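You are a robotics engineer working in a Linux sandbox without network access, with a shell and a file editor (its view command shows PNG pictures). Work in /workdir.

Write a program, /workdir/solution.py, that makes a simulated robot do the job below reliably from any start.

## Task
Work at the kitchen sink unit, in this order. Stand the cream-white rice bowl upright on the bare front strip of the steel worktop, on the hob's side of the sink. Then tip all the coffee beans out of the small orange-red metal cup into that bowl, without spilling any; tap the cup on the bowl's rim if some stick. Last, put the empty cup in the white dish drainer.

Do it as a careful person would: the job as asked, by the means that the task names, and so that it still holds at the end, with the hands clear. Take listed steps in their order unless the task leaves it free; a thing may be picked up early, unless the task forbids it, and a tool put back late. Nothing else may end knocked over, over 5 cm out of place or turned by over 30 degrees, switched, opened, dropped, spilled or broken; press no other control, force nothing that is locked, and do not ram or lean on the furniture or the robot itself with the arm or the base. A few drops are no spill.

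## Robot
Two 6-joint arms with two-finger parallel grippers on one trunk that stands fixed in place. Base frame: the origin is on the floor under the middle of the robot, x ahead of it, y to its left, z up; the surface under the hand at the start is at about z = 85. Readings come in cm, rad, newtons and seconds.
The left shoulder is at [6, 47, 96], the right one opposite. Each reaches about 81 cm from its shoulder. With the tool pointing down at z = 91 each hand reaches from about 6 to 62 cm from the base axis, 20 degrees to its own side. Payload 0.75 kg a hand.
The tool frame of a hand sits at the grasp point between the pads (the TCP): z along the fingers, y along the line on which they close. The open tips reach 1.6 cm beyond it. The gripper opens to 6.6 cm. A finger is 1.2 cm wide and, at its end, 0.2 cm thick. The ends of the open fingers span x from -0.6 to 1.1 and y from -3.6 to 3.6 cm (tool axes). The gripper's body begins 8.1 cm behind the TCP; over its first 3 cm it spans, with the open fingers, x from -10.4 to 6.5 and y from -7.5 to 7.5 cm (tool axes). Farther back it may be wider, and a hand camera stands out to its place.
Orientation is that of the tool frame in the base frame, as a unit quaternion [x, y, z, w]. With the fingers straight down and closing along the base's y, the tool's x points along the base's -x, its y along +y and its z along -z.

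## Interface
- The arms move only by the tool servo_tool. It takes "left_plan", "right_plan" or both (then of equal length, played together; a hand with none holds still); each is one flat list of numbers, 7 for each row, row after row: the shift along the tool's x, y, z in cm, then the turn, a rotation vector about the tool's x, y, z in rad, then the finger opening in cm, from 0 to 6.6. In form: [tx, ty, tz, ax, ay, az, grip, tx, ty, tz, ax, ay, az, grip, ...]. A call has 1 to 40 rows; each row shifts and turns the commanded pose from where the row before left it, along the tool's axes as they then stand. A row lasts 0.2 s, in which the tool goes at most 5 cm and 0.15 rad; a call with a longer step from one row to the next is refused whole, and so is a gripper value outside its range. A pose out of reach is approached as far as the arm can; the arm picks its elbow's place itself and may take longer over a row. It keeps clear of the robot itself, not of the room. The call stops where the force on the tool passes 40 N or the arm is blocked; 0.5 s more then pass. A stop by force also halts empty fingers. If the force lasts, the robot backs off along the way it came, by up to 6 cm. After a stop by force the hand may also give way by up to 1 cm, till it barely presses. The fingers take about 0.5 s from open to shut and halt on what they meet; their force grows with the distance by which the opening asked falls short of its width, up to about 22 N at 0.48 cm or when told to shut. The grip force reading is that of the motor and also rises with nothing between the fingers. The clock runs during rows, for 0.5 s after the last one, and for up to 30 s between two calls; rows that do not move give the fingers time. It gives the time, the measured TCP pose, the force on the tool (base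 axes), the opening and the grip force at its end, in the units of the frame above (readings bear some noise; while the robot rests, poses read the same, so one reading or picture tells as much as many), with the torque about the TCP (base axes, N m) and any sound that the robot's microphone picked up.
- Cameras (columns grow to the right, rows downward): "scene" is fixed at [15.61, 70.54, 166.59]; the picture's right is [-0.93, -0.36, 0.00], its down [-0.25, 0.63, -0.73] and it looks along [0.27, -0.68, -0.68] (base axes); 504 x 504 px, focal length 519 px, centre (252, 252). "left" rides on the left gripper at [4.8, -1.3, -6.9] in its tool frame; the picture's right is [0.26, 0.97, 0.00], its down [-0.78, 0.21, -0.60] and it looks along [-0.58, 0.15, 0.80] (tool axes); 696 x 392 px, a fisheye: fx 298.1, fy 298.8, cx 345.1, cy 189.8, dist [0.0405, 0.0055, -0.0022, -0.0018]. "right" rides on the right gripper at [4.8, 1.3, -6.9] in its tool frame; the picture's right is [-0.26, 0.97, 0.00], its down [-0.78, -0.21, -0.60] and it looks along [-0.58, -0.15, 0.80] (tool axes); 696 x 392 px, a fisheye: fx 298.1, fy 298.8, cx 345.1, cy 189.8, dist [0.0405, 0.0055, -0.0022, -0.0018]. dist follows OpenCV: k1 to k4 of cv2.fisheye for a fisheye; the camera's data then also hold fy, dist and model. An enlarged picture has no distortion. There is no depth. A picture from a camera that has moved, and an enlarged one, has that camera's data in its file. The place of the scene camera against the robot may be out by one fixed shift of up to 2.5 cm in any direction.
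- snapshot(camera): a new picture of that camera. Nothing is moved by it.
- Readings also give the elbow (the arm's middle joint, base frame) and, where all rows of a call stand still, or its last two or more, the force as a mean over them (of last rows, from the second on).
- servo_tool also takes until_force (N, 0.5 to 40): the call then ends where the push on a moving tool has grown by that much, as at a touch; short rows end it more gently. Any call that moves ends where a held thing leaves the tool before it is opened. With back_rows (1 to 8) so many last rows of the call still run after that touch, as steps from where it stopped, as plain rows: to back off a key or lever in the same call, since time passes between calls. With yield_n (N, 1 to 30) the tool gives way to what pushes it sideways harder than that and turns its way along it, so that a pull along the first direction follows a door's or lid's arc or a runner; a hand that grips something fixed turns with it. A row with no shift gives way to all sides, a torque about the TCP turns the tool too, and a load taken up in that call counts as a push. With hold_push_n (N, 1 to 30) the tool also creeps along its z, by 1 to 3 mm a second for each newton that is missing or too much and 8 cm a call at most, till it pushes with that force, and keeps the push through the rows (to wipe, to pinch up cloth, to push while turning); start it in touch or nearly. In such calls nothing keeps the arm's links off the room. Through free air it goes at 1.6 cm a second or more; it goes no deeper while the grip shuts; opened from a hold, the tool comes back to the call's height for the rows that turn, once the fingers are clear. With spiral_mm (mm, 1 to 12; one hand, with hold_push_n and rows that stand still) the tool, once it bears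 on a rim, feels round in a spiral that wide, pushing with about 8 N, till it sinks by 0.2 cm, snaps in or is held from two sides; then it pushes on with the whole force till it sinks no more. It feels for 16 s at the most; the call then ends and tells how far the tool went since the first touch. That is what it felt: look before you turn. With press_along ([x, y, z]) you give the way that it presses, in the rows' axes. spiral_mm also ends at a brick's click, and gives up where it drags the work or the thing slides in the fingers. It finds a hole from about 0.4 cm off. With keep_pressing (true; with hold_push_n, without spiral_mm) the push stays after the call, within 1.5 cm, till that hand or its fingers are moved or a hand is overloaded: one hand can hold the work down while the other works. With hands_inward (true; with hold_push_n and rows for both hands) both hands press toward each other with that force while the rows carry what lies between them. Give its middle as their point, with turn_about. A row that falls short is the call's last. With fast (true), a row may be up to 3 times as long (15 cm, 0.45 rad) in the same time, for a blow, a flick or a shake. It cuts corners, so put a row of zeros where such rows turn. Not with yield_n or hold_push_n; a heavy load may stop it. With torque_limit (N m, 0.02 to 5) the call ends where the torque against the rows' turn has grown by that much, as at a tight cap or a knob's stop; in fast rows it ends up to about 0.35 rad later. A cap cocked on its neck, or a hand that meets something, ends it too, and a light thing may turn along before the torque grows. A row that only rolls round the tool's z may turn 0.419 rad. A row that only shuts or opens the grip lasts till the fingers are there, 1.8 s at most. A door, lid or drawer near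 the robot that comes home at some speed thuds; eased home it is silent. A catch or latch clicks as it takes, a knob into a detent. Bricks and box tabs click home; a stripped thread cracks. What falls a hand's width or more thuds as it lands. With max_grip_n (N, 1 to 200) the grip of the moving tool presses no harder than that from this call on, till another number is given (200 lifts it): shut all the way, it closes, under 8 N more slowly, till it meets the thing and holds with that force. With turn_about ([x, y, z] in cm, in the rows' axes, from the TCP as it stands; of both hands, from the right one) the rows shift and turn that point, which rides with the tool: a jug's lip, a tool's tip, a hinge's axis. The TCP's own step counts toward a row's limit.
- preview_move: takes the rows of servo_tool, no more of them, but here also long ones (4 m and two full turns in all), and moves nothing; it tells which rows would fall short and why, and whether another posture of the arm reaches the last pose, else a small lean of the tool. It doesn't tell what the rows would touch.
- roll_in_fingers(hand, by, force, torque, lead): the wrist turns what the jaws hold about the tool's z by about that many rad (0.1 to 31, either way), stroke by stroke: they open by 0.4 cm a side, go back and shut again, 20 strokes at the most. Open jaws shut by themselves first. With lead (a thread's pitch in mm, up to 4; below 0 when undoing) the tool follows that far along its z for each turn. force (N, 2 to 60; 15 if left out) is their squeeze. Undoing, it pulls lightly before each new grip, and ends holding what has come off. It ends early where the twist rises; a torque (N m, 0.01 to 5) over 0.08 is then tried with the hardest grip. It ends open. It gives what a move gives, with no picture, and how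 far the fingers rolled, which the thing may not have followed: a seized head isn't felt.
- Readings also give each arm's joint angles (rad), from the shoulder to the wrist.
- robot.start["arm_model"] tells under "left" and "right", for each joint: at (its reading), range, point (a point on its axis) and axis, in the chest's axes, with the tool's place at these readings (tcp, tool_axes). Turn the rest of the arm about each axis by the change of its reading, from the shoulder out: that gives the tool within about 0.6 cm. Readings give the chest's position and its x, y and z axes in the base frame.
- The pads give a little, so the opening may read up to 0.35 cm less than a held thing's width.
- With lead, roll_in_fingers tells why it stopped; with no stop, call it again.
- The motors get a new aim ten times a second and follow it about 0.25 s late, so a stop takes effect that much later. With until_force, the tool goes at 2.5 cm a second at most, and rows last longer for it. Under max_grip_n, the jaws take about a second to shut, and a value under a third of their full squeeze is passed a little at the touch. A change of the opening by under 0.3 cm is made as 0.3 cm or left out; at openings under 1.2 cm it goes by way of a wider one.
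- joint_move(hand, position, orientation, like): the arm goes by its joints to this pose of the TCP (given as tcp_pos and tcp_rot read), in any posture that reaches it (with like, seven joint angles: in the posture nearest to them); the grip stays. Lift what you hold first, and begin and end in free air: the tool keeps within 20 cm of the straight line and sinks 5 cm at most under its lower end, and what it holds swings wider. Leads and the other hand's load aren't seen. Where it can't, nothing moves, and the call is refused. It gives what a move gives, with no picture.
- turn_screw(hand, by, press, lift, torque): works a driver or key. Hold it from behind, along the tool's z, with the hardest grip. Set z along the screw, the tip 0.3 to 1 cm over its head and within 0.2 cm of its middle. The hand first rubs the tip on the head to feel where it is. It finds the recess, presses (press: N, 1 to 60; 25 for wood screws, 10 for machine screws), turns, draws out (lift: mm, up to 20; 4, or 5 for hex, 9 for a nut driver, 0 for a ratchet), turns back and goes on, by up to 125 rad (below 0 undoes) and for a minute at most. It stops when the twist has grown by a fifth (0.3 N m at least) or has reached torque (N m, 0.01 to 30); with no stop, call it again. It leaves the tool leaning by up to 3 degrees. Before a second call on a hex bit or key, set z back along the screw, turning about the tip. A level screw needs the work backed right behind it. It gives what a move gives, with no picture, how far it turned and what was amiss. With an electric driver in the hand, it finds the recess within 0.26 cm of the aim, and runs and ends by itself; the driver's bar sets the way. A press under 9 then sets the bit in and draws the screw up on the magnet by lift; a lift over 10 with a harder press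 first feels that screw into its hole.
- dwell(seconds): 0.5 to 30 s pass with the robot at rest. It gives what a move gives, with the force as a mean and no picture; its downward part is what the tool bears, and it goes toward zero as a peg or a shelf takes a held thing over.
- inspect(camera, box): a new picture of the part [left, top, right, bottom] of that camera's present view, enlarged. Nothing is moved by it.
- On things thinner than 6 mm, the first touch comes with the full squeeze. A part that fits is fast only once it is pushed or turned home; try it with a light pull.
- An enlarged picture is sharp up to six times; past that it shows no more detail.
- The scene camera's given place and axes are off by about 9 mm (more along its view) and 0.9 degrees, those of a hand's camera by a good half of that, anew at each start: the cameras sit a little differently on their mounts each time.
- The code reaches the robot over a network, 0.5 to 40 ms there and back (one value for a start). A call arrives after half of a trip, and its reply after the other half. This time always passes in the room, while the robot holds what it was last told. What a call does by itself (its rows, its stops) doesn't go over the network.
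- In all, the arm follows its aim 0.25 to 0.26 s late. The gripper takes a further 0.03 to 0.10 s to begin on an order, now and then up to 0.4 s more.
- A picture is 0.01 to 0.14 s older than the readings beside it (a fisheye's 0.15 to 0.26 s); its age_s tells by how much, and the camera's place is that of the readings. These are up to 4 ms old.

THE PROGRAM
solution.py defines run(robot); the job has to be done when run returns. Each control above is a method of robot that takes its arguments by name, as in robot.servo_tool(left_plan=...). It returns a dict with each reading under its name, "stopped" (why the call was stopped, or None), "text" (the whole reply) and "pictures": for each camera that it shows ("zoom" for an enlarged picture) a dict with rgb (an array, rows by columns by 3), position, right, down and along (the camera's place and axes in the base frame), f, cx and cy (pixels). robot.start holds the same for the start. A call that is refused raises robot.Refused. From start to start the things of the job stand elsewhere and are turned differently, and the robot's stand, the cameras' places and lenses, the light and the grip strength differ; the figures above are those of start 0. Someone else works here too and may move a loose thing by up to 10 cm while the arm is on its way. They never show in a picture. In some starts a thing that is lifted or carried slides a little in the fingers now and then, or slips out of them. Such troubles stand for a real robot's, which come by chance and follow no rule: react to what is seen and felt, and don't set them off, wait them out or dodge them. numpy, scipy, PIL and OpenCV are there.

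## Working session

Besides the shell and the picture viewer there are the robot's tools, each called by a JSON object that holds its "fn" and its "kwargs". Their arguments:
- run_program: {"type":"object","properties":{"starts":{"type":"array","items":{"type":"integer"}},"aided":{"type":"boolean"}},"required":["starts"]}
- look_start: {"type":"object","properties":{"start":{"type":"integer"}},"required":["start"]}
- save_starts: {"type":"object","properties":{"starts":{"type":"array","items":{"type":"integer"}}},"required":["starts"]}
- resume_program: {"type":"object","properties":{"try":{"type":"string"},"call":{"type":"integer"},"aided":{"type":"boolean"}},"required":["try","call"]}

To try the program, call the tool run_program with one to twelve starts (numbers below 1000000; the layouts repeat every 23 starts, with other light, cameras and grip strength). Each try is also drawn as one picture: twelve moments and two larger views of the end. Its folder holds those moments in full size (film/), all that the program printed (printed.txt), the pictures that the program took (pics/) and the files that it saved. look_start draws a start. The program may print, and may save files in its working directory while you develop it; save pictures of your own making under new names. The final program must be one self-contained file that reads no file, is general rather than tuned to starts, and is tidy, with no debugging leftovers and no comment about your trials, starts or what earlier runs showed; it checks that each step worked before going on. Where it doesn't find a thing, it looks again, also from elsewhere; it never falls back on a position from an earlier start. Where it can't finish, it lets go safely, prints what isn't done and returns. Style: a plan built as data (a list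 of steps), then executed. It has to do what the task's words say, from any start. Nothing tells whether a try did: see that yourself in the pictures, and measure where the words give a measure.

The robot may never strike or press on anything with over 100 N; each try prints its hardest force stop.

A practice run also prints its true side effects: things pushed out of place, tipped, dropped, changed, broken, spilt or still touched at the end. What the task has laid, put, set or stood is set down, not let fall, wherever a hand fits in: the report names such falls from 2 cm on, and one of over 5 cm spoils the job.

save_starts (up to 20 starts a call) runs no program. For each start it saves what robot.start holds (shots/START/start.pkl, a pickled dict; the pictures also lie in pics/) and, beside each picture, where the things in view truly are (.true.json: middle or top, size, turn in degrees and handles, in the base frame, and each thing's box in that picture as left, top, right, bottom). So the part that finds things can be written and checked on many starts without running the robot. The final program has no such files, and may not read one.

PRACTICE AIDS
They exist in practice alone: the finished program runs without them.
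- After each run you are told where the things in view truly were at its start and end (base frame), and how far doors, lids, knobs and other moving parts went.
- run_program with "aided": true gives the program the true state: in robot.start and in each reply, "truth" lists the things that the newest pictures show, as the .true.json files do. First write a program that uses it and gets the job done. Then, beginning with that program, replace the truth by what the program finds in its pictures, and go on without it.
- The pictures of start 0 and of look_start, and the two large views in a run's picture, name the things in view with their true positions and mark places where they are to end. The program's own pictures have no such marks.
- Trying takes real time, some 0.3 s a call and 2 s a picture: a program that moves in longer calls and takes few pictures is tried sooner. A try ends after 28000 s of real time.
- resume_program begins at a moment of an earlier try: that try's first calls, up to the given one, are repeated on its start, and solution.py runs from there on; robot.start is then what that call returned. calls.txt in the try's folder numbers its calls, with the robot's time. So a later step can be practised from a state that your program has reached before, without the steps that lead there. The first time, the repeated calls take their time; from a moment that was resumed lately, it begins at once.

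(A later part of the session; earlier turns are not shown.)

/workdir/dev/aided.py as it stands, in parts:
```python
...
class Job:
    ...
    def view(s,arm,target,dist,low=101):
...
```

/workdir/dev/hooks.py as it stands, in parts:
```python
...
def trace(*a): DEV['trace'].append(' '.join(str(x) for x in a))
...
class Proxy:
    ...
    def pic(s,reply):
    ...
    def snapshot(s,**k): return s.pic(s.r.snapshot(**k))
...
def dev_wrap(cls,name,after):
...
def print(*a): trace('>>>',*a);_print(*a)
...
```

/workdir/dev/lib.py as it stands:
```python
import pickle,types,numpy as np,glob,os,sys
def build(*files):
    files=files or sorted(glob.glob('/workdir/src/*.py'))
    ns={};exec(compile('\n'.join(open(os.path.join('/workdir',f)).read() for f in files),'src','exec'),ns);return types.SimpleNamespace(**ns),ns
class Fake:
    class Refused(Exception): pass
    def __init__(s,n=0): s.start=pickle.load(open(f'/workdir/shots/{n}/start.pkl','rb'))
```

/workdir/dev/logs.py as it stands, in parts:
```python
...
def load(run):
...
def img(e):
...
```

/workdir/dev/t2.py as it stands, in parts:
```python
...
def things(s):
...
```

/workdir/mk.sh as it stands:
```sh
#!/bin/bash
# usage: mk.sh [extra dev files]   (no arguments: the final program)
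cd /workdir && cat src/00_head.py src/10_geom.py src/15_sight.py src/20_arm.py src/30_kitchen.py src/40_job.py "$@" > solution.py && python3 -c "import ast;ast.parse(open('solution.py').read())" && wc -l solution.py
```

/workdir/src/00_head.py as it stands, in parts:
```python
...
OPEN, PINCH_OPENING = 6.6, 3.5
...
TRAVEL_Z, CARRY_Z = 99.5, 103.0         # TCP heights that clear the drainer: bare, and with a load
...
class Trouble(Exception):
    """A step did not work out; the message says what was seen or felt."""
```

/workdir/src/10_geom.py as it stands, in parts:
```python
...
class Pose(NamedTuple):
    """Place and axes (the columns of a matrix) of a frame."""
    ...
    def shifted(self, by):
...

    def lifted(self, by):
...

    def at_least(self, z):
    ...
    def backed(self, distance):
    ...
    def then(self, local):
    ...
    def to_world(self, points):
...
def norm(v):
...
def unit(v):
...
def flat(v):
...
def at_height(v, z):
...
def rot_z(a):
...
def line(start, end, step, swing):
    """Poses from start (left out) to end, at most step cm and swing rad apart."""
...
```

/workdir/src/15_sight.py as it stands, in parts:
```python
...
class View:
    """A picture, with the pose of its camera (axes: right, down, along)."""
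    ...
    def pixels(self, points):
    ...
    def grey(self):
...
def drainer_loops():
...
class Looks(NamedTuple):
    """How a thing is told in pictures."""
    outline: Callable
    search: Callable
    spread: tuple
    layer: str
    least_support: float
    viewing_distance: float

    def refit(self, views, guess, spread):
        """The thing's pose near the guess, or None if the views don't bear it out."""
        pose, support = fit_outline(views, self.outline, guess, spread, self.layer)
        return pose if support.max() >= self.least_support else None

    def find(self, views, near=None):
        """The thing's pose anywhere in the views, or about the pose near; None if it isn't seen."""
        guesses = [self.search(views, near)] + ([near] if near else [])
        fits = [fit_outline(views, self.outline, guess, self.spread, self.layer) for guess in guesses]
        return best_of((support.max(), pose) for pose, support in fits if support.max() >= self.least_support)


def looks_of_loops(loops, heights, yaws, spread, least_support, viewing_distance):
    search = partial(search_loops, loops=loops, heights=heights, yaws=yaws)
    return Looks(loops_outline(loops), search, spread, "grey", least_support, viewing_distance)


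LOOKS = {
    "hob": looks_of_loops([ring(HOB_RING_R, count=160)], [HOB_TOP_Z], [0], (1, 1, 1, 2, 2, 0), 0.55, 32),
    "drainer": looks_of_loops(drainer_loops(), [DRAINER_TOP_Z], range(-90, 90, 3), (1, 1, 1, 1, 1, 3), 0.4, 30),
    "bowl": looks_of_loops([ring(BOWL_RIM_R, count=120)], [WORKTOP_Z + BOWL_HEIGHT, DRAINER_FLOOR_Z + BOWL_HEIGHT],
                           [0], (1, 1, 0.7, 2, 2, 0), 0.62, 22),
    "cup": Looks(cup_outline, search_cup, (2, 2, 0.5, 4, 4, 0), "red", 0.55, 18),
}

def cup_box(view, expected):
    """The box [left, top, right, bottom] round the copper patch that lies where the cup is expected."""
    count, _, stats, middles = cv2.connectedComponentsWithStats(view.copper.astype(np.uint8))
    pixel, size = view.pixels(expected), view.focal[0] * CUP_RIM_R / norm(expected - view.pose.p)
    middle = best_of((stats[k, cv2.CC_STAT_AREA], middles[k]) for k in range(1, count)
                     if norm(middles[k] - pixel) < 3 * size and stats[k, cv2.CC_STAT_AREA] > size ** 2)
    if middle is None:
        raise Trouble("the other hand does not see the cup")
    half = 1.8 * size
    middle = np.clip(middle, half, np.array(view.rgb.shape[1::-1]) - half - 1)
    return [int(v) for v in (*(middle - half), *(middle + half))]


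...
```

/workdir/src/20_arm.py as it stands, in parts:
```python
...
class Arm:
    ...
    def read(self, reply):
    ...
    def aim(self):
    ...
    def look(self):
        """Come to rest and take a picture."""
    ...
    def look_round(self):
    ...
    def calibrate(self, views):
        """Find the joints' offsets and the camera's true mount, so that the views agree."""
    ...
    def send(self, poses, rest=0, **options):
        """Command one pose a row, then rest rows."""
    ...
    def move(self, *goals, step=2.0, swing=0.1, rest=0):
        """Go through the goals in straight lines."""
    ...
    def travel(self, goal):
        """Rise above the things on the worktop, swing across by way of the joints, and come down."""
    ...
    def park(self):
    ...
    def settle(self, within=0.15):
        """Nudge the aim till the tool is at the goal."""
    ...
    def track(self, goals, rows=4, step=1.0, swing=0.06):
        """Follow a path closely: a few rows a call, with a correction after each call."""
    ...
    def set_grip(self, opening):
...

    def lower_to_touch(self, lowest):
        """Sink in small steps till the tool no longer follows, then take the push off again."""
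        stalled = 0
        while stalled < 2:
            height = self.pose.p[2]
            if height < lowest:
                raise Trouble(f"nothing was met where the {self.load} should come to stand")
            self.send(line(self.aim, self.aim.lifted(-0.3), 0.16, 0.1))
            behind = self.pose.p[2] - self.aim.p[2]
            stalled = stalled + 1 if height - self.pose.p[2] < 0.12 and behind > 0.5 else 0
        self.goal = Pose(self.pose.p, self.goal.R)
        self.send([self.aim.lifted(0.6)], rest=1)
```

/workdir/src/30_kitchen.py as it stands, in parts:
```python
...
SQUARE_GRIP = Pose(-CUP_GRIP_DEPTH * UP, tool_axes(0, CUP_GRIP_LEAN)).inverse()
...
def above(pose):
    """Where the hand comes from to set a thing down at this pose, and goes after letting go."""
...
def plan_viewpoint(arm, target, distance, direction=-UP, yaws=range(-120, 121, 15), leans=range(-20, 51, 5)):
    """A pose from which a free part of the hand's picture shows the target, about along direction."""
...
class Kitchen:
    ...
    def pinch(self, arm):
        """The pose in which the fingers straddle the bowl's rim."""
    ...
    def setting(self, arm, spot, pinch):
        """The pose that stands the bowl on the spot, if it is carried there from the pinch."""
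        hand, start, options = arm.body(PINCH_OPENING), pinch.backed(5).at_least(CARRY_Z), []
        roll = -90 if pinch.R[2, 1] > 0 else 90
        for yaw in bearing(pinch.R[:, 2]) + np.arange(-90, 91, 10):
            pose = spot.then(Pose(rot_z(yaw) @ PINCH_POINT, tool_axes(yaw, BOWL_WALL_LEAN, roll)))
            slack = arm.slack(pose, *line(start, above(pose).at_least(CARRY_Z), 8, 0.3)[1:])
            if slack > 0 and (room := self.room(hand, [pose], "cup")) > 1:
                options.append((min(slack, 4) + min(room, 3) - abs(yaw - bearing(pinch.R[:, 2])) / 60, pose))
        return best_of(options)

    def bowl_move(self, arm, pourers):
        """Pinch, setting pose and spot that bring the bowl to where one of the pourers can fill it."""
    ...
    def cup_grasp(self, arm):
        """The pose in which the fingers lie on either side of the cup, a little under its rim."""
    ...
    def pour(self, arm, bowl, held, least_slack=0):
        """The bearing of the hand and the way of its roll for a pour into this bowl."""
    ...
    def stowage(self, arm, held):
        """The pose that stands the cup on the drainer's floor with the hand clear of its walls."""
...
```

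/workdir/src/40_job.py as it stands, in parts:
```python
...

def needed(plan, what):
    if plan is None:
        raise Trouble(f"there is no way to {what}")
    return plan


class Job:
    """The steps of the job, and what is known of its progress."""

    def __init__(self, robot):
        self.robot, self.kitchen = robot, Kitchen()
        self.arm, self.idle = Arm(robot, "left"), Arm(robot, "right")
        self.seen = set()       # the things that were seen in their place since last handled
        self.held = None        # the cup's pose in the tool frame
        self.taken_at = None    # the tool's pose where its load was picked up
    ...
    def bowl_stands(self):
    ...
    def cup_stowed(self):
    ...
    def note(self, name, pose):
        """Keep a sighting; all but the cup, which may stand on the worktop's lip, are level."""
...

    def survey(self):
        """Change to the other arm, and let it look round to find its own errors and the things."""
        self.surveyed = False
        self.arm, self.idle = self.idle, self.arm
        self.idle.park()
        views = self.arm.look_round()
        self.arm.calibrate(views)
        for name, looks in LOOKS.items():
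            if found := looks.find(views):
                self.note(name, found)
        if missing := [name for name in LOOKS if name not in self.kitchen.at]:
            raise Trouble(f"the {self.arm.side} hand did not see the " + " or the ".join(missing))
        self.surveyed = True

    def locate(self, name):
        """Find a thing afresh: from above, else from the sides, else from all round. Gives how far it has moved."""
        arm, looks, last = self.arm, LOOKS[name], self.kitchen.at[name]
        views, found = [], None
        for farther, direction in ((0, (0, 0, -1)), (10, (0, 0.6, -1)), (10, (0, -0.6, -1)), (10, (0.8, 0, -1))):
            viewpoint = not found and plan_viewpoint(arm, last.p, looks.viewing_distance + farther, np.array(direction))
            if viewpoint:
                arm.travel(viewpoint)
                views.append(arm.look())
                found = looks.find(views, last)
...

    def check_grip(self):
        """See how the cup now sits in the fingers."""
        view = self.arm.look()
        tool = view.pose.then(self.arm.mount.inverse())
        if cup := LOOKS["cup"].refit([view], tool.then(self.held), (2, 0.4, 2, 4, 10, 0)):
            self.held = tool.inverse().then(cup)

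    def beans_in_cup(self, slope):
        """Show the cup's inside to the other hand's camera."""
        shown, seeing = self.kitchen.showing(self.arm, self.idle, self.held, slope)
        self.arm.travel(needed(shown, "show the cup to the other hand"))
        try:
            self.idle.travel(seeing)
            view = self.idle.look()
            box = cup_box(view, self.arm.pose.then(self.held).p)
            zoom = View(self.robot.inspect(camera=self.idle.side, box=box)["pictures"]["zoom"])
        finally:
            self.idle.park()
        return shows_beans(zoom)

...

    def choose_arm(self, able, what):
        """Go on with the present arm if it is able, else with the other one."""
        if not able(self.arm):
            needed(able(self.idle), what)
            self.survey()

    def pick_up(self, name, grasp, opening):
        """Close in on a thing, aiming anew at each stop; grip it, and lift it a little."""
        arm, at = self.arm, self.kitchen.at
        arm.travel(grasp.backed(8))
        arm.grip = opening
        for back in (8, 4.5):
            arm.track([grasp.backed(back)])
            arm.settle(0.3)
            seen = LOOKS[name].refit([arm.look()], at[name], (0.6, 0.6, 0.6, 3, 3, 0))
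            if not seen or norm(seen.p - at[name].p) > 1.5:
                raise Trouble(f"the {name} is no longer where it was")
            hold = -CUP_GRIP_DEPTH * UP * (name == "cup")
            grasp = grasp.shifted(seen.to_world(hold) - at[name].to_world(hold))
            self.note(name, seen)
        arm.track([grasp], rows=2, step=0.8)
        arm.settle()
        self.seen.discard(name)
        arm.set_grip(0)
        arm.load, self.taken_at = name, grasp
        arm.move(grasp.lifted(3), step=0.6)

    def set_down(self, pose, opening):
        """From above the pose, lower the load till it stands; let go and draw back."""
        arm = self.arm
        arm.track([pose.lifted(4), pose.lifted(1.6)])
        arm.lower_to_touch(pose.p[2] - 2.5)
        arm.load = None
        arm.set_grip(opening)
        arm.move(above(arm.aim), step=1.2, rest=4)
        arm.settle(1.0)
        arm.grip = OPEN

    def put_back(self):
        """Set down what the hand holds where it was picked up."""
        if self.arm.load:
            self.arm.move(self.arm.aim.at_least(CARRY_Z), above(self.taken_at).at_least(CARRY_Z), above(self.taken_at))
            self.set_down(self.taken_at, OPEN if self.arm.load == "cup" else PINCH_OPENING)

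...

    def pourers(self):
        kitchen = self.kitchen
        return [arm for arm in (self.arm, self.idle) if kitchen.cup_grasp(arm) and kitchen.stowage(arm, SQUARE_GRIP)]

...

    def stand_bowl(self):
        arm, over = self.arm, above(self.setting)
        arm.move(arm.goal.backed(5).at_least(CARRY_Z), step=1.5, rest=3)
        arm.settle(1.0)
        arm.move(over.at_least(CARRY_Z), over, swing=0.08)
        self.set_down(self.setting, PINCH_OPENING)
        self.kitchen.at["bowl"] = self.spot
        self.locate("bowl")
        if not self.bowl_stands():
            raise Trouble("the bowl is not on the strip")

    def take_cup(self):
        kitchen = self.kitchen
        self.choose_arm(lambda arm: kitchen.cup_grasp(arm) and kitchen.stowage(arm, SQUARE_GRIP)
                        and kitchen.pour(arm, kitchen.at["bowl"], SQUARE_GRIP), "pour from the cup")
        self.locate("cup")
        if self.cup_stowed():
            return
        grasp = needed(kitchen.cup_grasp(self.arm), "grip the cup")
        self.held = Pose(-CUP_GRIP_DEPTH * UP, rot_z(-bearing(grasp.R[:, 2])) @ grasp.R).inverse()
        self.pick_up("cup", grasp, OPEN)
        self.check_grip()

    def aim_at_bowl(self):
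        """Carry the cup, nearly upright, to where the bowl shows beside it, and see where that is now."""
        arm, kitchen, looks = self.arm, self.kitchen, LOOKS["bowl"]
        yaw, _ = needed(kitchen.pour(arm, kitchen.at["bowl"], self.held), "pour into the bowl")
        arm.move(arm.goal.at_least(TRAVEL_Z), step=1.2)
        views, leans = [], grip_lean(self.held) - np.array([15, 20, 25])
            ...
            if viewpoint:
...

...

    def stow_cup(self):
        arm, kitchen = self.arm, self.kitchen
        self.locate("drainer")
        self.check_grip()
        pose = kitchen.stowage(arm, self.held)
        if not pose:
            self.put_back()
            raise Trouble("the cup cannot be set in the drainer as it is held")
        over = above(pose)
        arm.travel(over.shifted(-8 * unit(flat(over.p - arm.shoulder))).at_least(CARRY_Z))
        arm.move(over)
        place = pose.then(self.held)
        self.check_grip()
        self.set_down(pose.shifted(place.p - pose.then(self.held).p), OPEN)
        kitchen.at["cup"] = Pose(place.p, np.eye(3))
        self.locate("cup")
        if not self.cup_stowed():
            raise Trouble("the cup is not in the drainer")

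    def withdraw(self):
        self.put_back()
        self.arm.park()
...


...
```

View /tmp/a.png

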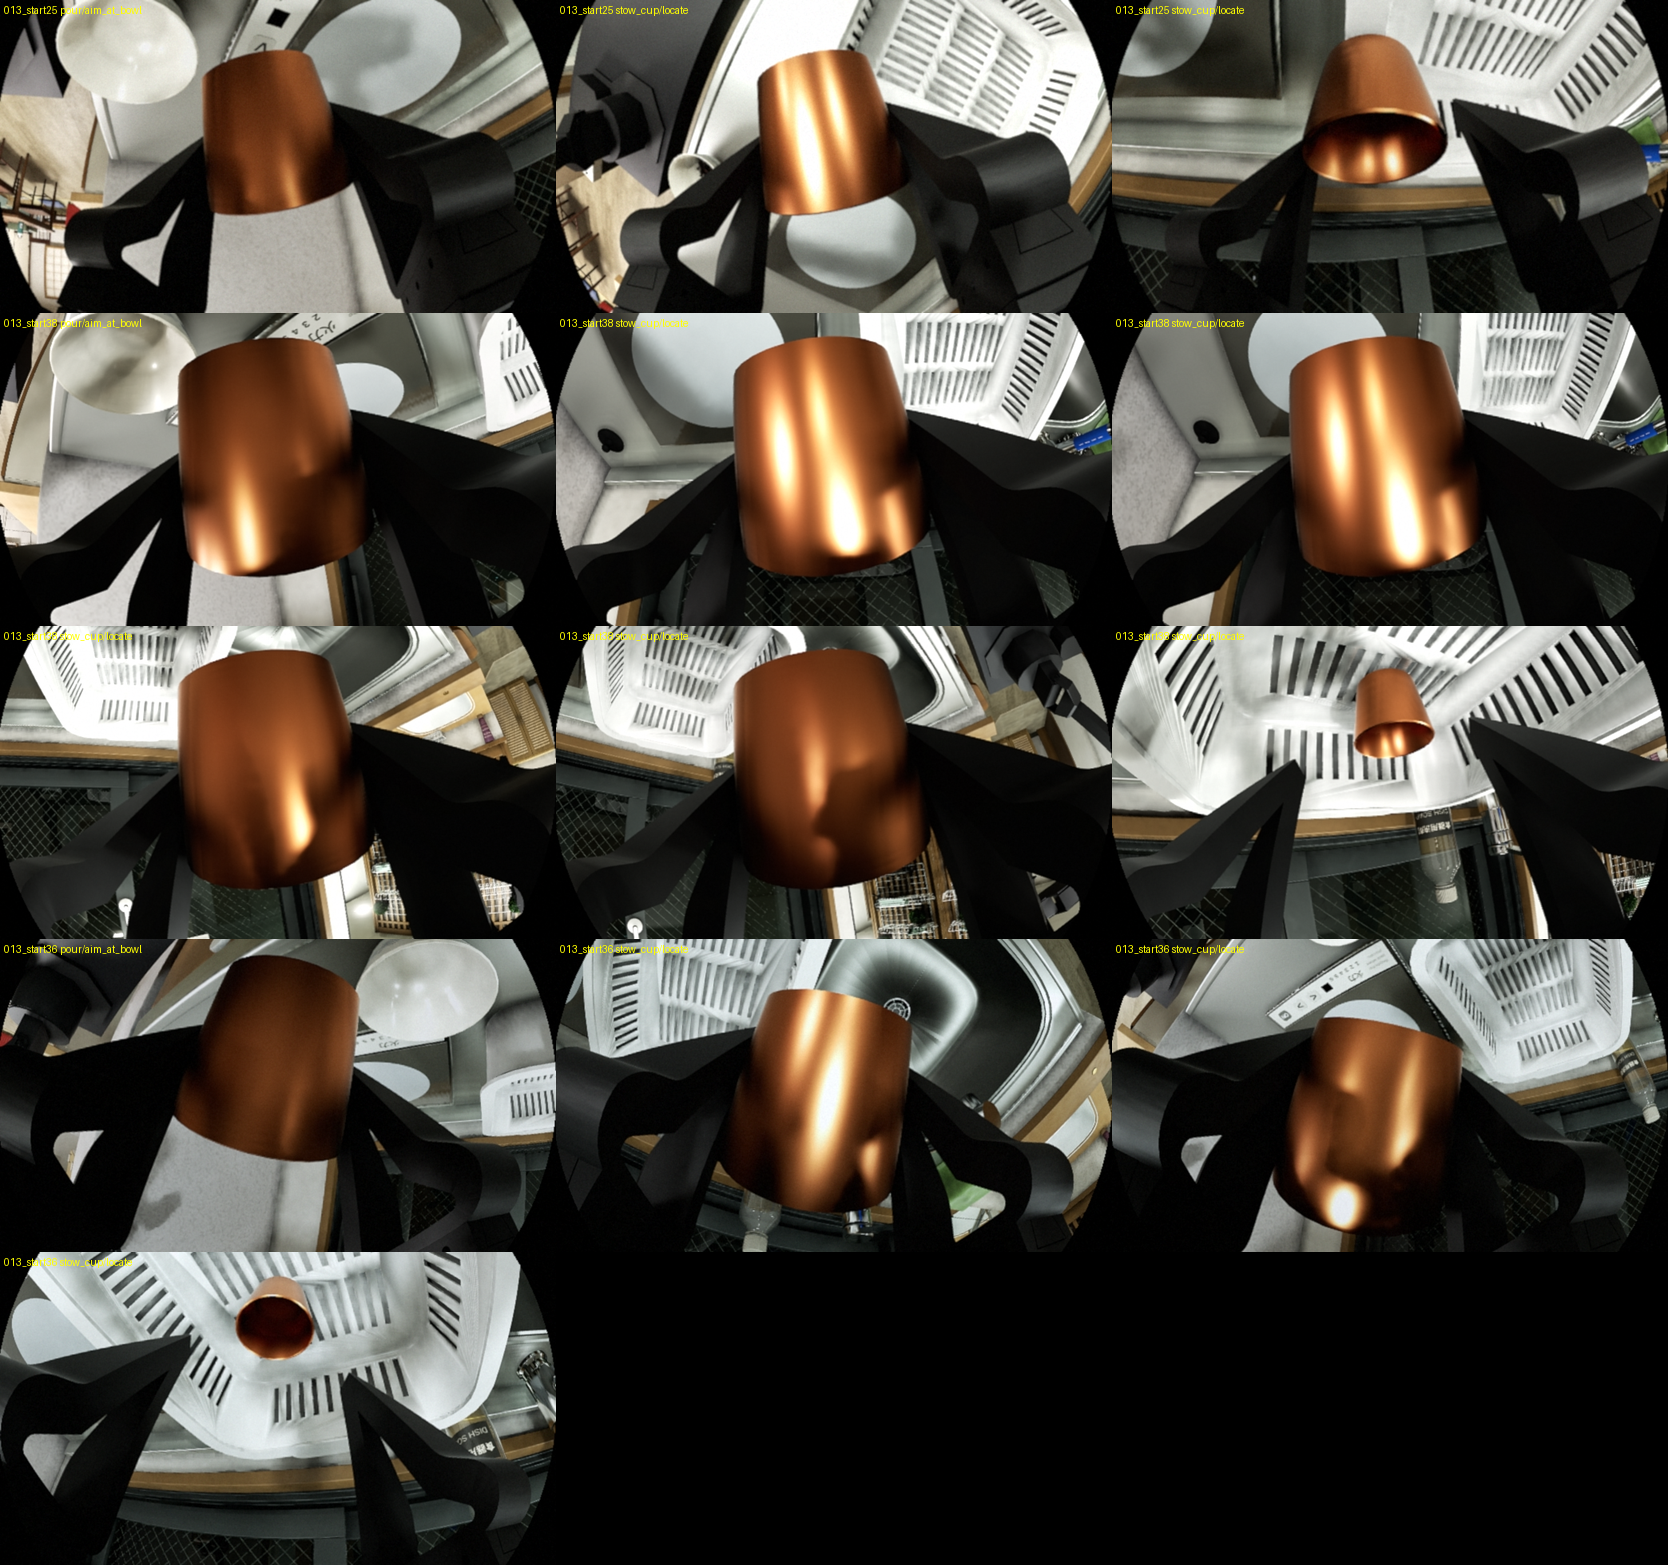

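```bash
cd /workdir && python3 - <<'E'
def sub(p,*pairs):
    s=open(p).read()
    for a,b in zip(pairs[::2],pairs[1::2]):
        assert s.count(a)==1,(p,a,s.count(a))
        s=s.replace(a,b)
    open(p,'w').write(s)
def between(p,a,b,new):
    s=open(p).read();i=s.index(a);j=s.index(b,i) if b else len(s)
    open(p,'w').write(s[:i]+new+s[j:])
open('dev/ed.py','w').write('''def sub(p,*pairs):
    p='/workdir/src/'+p;s=open(p).read()
    for a,b in zip(pairs[::2],pairs[1::2]):
        assert s.count(a)==1,(p,a,s.count(a))
        s=s.replace(a,b)
    open(p,'w').write(s)
def between(p,a,b,new):
    p='/workdir/src/'+p;s=open(p).read();i=s.index(a);j=s.index(b,i) if b else len(s)
    open(p,'w').write(s[:i]+new+s[j:])
''')
sub('src/30_kitchen.py',"roll = -90 if pinch.R[2, 1] > 0 else 90","roll = 90 * np.sign(pinch.R[2, 1])")
between('src/20_arm.py',"    def lower_to_touch",None,'''    def lower_to_touch(self, pose):
        """Sink toward the pose, and past it, till the tool no longer follows; then take the push off.

        Gives how far above the pose the tool came to rest.
        """
        stalled = 0
        for goal in line(self.goal, pose.lifted(1.6), 1.0, 0.06) + line(pose.lifted(1.6), pose.lifted(-3), 0.3, 1):
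            height, lead = self.pose.p[2], flat(self.lead(0.6 * (not stalled)))
            self.goal = goal
            self.send(line(self.aim, goal.shifted(lead), 0.5, 0.06), rest=1)
            behind = self.pose.p[2] - self.aim.p[2]
            stalled = stalled + 1 if height - self.pose.p[2] < 0.12 and behind > 0.5 else 0
            if stalled == 2 or behind > 1.5:
                self.send([self.aim.lifted(behind - 0.4)], rest=1)
                self.goal = self.aim
                return self.pose.p[2] - pose.p[2]
        raise Trouble(f"nothing was met where the {self.load} should come to stand")
''')
sub('src/15_sight.py','''def cup_box(view''','''def share_unmoved(before, now, points):
    """The share of the edges within the points' outline that two views of a fixed camera have alike."""
    within = np.zeros(before.grey.shape, np.uint8)
    cv2.fillConvexPoly(within, cv2.convexHull(before.pixels(points).astype(np.int32)), 1)
    old, new = (np.stack(np.gradient(view.grey), -1) for view in (before, now))
    edges = (within > 0) & (norm(old) > 6)
    return (norm(new - old) < 0.4 * norm(old))[edges].sum() / max(edges.sum(), 200)


def cup_box(view''','''    least_support: float
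    viewing_distance: float
''','''    least_support: float
''','''def looks_of_loops(loops, heights, yaws, spread, least_support, viewing_distance):''','''def looks_of_loops(loops, heights, yaws, spread, least_support):''','''"grey", least_support, viewing_distance)''','''"grey", least_support)''',
'0.55, 32)','0.55)','0.4, 30)','0.4)','0.62, 22)','0.62)','0.55, 18)','0.55)')
between('src/40_job.py',"def needed(plan","class Job",'')
between('src/40_job.py',"    def survey(self):","    def check_grip",'''    def scene(self):
        return View(self.robot.snapshot(camera="scene")["pictures"]["scene"])

    def find_all(self, calibrating=False):
        """Let the hand look round, and note every thing that it sees and does not hold."""
        self.scene_before = self.scene()
        views = self.arm.look_round()
        if calibrating:
            self.arm.calibrate(views)
        for name, looks in LOOKS.items():
            self.seen.discard(name)
            if name != self.arm.load and (found := looks.find(views)):
                self.note(name, found)

    def locate(self, name):
        """Find the bowl or the cup afresh: from above, else from the sides, else from all round."""
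        arm, last, views = self.arm, self.kitchen.at[name], []
        self.seen.discard(name)
        for distance, direction in ((20, (0, 0, -1)), (30, (0, 0.6, -1)), (30, (0, -0.6, -1)), (30, (0.8, 0, -1))):
            if viewpoint := plan_viewpoint(arm, last.p, distance, np.array(direction)):
                arm.travel(viewpoint)
                views.append(arm.look())
                if found := LOOKS[name].find(views, last):
                    return self.note(name, found)
        self.find_all()
        if name not in self.seen:
            raise Trouble(f"the {name} is not to be seen")

    def drainer_stayed(self):
        """Whether the scene camera shows the drainer as before; if not, it is found afresh."""
        if share_unmoved(self.scene_before, self.scene(), self.kitchen.at["drainer"].to_world(drainer_loops()[0])) > 0.3:
            return True
        self.find_all()
        if "drainer" not in self.seen:
            raise Trouble("the drainer is not to be seen")
        return False

''')
between('src/40_job.py',"    def choose_arm","    def pick_up",'''    def require(self, plan, what):
        """Pass a plan on; where this arm has none, the work goes over to the other."""
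        if plan is None:
            self.surveyed = False
            raise Trouble(f"the {self.arm.side} arm has no way to {what}")
        return plan

''')
sub('src/40_job.py','''            arm.track([grasp.backed(back)])
            arm.settle(0.3)
''','''            arm.track([grasp.backed(back)], rows=2)
''','''        self.arm.travel(needed(shown, "show the cup to the other hand"))
''','''        if not shown:
            raise Trouble("the cup cannot be shown to the other hand")
        self.arm.travel(shown)
''','''yaw, _ = needed(''','''yaw, _ = self.require(''')
between('src/40_job.py',"    def set_down","    def put_back",'''    def set_down(self, pose, opening, leeway):
        """From above the pose, lower the load till it stands, at most leeway too high; let go and draw back."""
        arm = self.arm
        too_high = arm.lower_to_touch(pose)
        if too_high > leeway:
            arm.move(above(pose), step=1.2, rest=4)
            raise Trouble(f"the {arm.load} met something {too_high:.1f} cm above where it should stand")
        arm.load = None
        arm.set_grip(opening)
        arm.move(above(arm.aim), step=1.2, rest=4)
        arm.settle(1.0)
        arm.grip = OPEN

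''')
sub('src/40_job.py','''OPEN if self.arm.load == "cup" else PINCH_OPENING)''','''OPEN if self.arm.load == "cup" else PINCH_OPENING, 4)''',
'''self.set_down(self.setting, PINCH_OPENING)''','''self.set_down(self.setting, PINCH_OPENING, 3.5)''')
between('src/40_job.py',"    def pourers","    def stand_bowl",'''    def survey(self):
        """Change to the other arm, and let it look round to find its own errors and the things."""
        self.put_back()
        self.arm, self.idle = self.idle, self.arm
        self.idle.park()
        self.find_all(calibrating=True)
        if missing := [name for name in LOOKS if name not in self.kitchen.at]:
            raise Trouble(f"the {self.arm.side} hand did not see the " + " or the ".join(missing))
        self.surveyed = True

    def take_bowl(self):
        kitchen, last = self.kitchen, self.kitchen.at["bowl"]
        self.put_back()
        self.locate("bowl")
        if self.bowl_stands():
            return
        if norm(kitchen.at["bowl"].p - last.p) > 1.5:
            self.drainer_stayed()
        pourers = [arm for arm in (self.arm, self.idle) if kitchen.cup_grasp(arm) and kitchen.stowage(arm, SQUARE_GRIP)]
        pinch, self.setting, self.spot = self.require(kitchen.bowl_move(self.arm, pourers), "move the bowl")
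        self.pick_up("bowl", pinch, PINCH_OPENING)

''')
between('src/40_job.py',"    def take_cup","        self.held = Pose(-CUP",'''    def take_cup(self):
        arm, kitchen = self.arm, self.kitchen
        self.locate("cup")
        if self.cup_stowed():
            return
        if not self.cup_empty:
            self.require(kitchen.pour(arm, kitchen.at["bowl"], SQUARE_GRIP), "pour into the bowl")
        self.require(kitchen.stowage(arm, SQUARE_GRIP), "reach into the drainer")
        grasp = self.require(kitchen.cup_grasp(arm), "grip the cup")
''')
between('src/40_job.py',"    def stow_cup","    def withdraw",'''    def stow_cup(self):
        arm, kitchen = self.arm, self.kitchen
        self.check_grip()
        pose = self.require(kitchen.stowage(arm, self.held), "set the cup in the drainer")
        over, place = above(pose), pose.then(self.held).p
        arm.travel(over.shifted(-8 * unit(flat(over.p - arm.shoulder))).at_least(CARRY_Z))
        if not self.drainer_stayed():
            return
        arm.move(over)
        self.check_grip()
        self.set_down(pose.shifted(place - pose.then(self.held).p), OPEN, 1.8)
        kitchen.at["cup"] = Pose(place, np.eye(3))
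        self.locate("cup")
        if not self.cup_stowed():
            raise Trouble("the cup is not in the drainer")

''')
E
cat >> dev/hooks.py <<'E'
dev_wrap(None,'share_unmoved',lambda r,t,*a:trace('      UNMOVED %.2f'%r))
E
sed -i "s/        ex=\[l for l in reply\['text'\].split('\\\\n') if not l.startswith((/&'stops so far',/" dev/hooks.py; grep -n "ex=" dev/hooks.py
./mk.sh dev/hooks.py
cat > dev/t9.py <<'E'
from lib import *
from logs import load,img,T as TT
m,ns=build();globals().update(ns)
for run in sorted(glob.glob('/workdir/runs/011_*')):
    L={e['tag']:e for e in load(run)}
    if 'end' not in L: continue
    for e in (L['scene'],L['end']): img(e)
    a,b=View(L['scene']['pic']),View(L['end']['pic']);t=TT(L['scene'],'drainer');D=Pose(at_height(t['centre'],94.6),rot_z(t['yaw']));P=D.to_world(drainer_loops()[0])
    out=[]
    for d in ((1,0),(0,1),(2,0),(0,2),(4,0),(0,4),(3,3),(8,0),(0,8)):
        s=a.pixels(D.p+[*d,0])-a.pixels(D.p);pic=dict(L['end']['pic']);pic['rgb']=cv2.warpAffine(pic['rgb'],np.c_[np.eye(2),s],(504,504));out.append(share_unmoved(a,View(pic),P))
    print(run[-2:],'%.2f'%share_unmoved(a,b,P),np.round(out,2))
E
cd dev; python3 t9.py
```

```text
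26:        ex=[l for l in reply['text'].split('\n') if not l.startswith(('stops so far','left_','right_','chest','t:','right joints','left joints'))]
1237 solution.py
24 0.62 [0.1  0.1  0.05 0.05 0.05 0.08 0.03 0.06 0.03]
26 0.42 [0.1  0.09 0.06 0.03 0.06 0.03 0.02 0.03 0.02]
27 0.62 [0.16 0.05 0.11 0.13 0.04 0.03 0.02 0.1  0.01]
28 0.57 [0.11 0.08 0.06 0.04 0.07 0.06 0.03 0.06 0.03]
29 0.64 [0.14 0.14 0.07 0.07 0.09 0.04 0.04 0.08 0.02]
30 0.48 [0.06 0.04 0.04 0.05 0.02 0.04 0.01 0.03 0.02]
31 0.64 [0.12 0.06 0.06 0.03 0.07 0.04 0.05 0.04 0.02]
32 0.57 [0.12 0.07 0.06 0.02 0.05 0.06 0.03 0.08 0.05]
33 0.61 [0.13 0.15 0.07 0.09 0.07 0.05 0.03 0.06 0.02]
35 0.58 [0.1  0.05 0.05 0.04 0.03 0.03 0.02 0.02 0.03]
```

```bash
cd /workdir && sed -i 's/drainer_loops()\[0\])) > 0.3:/drainer_loops()[0])) > 0.25:/' src/40_job.py && ./mk.sh dev/hooks.py
```

```text
1237 solution.py
```

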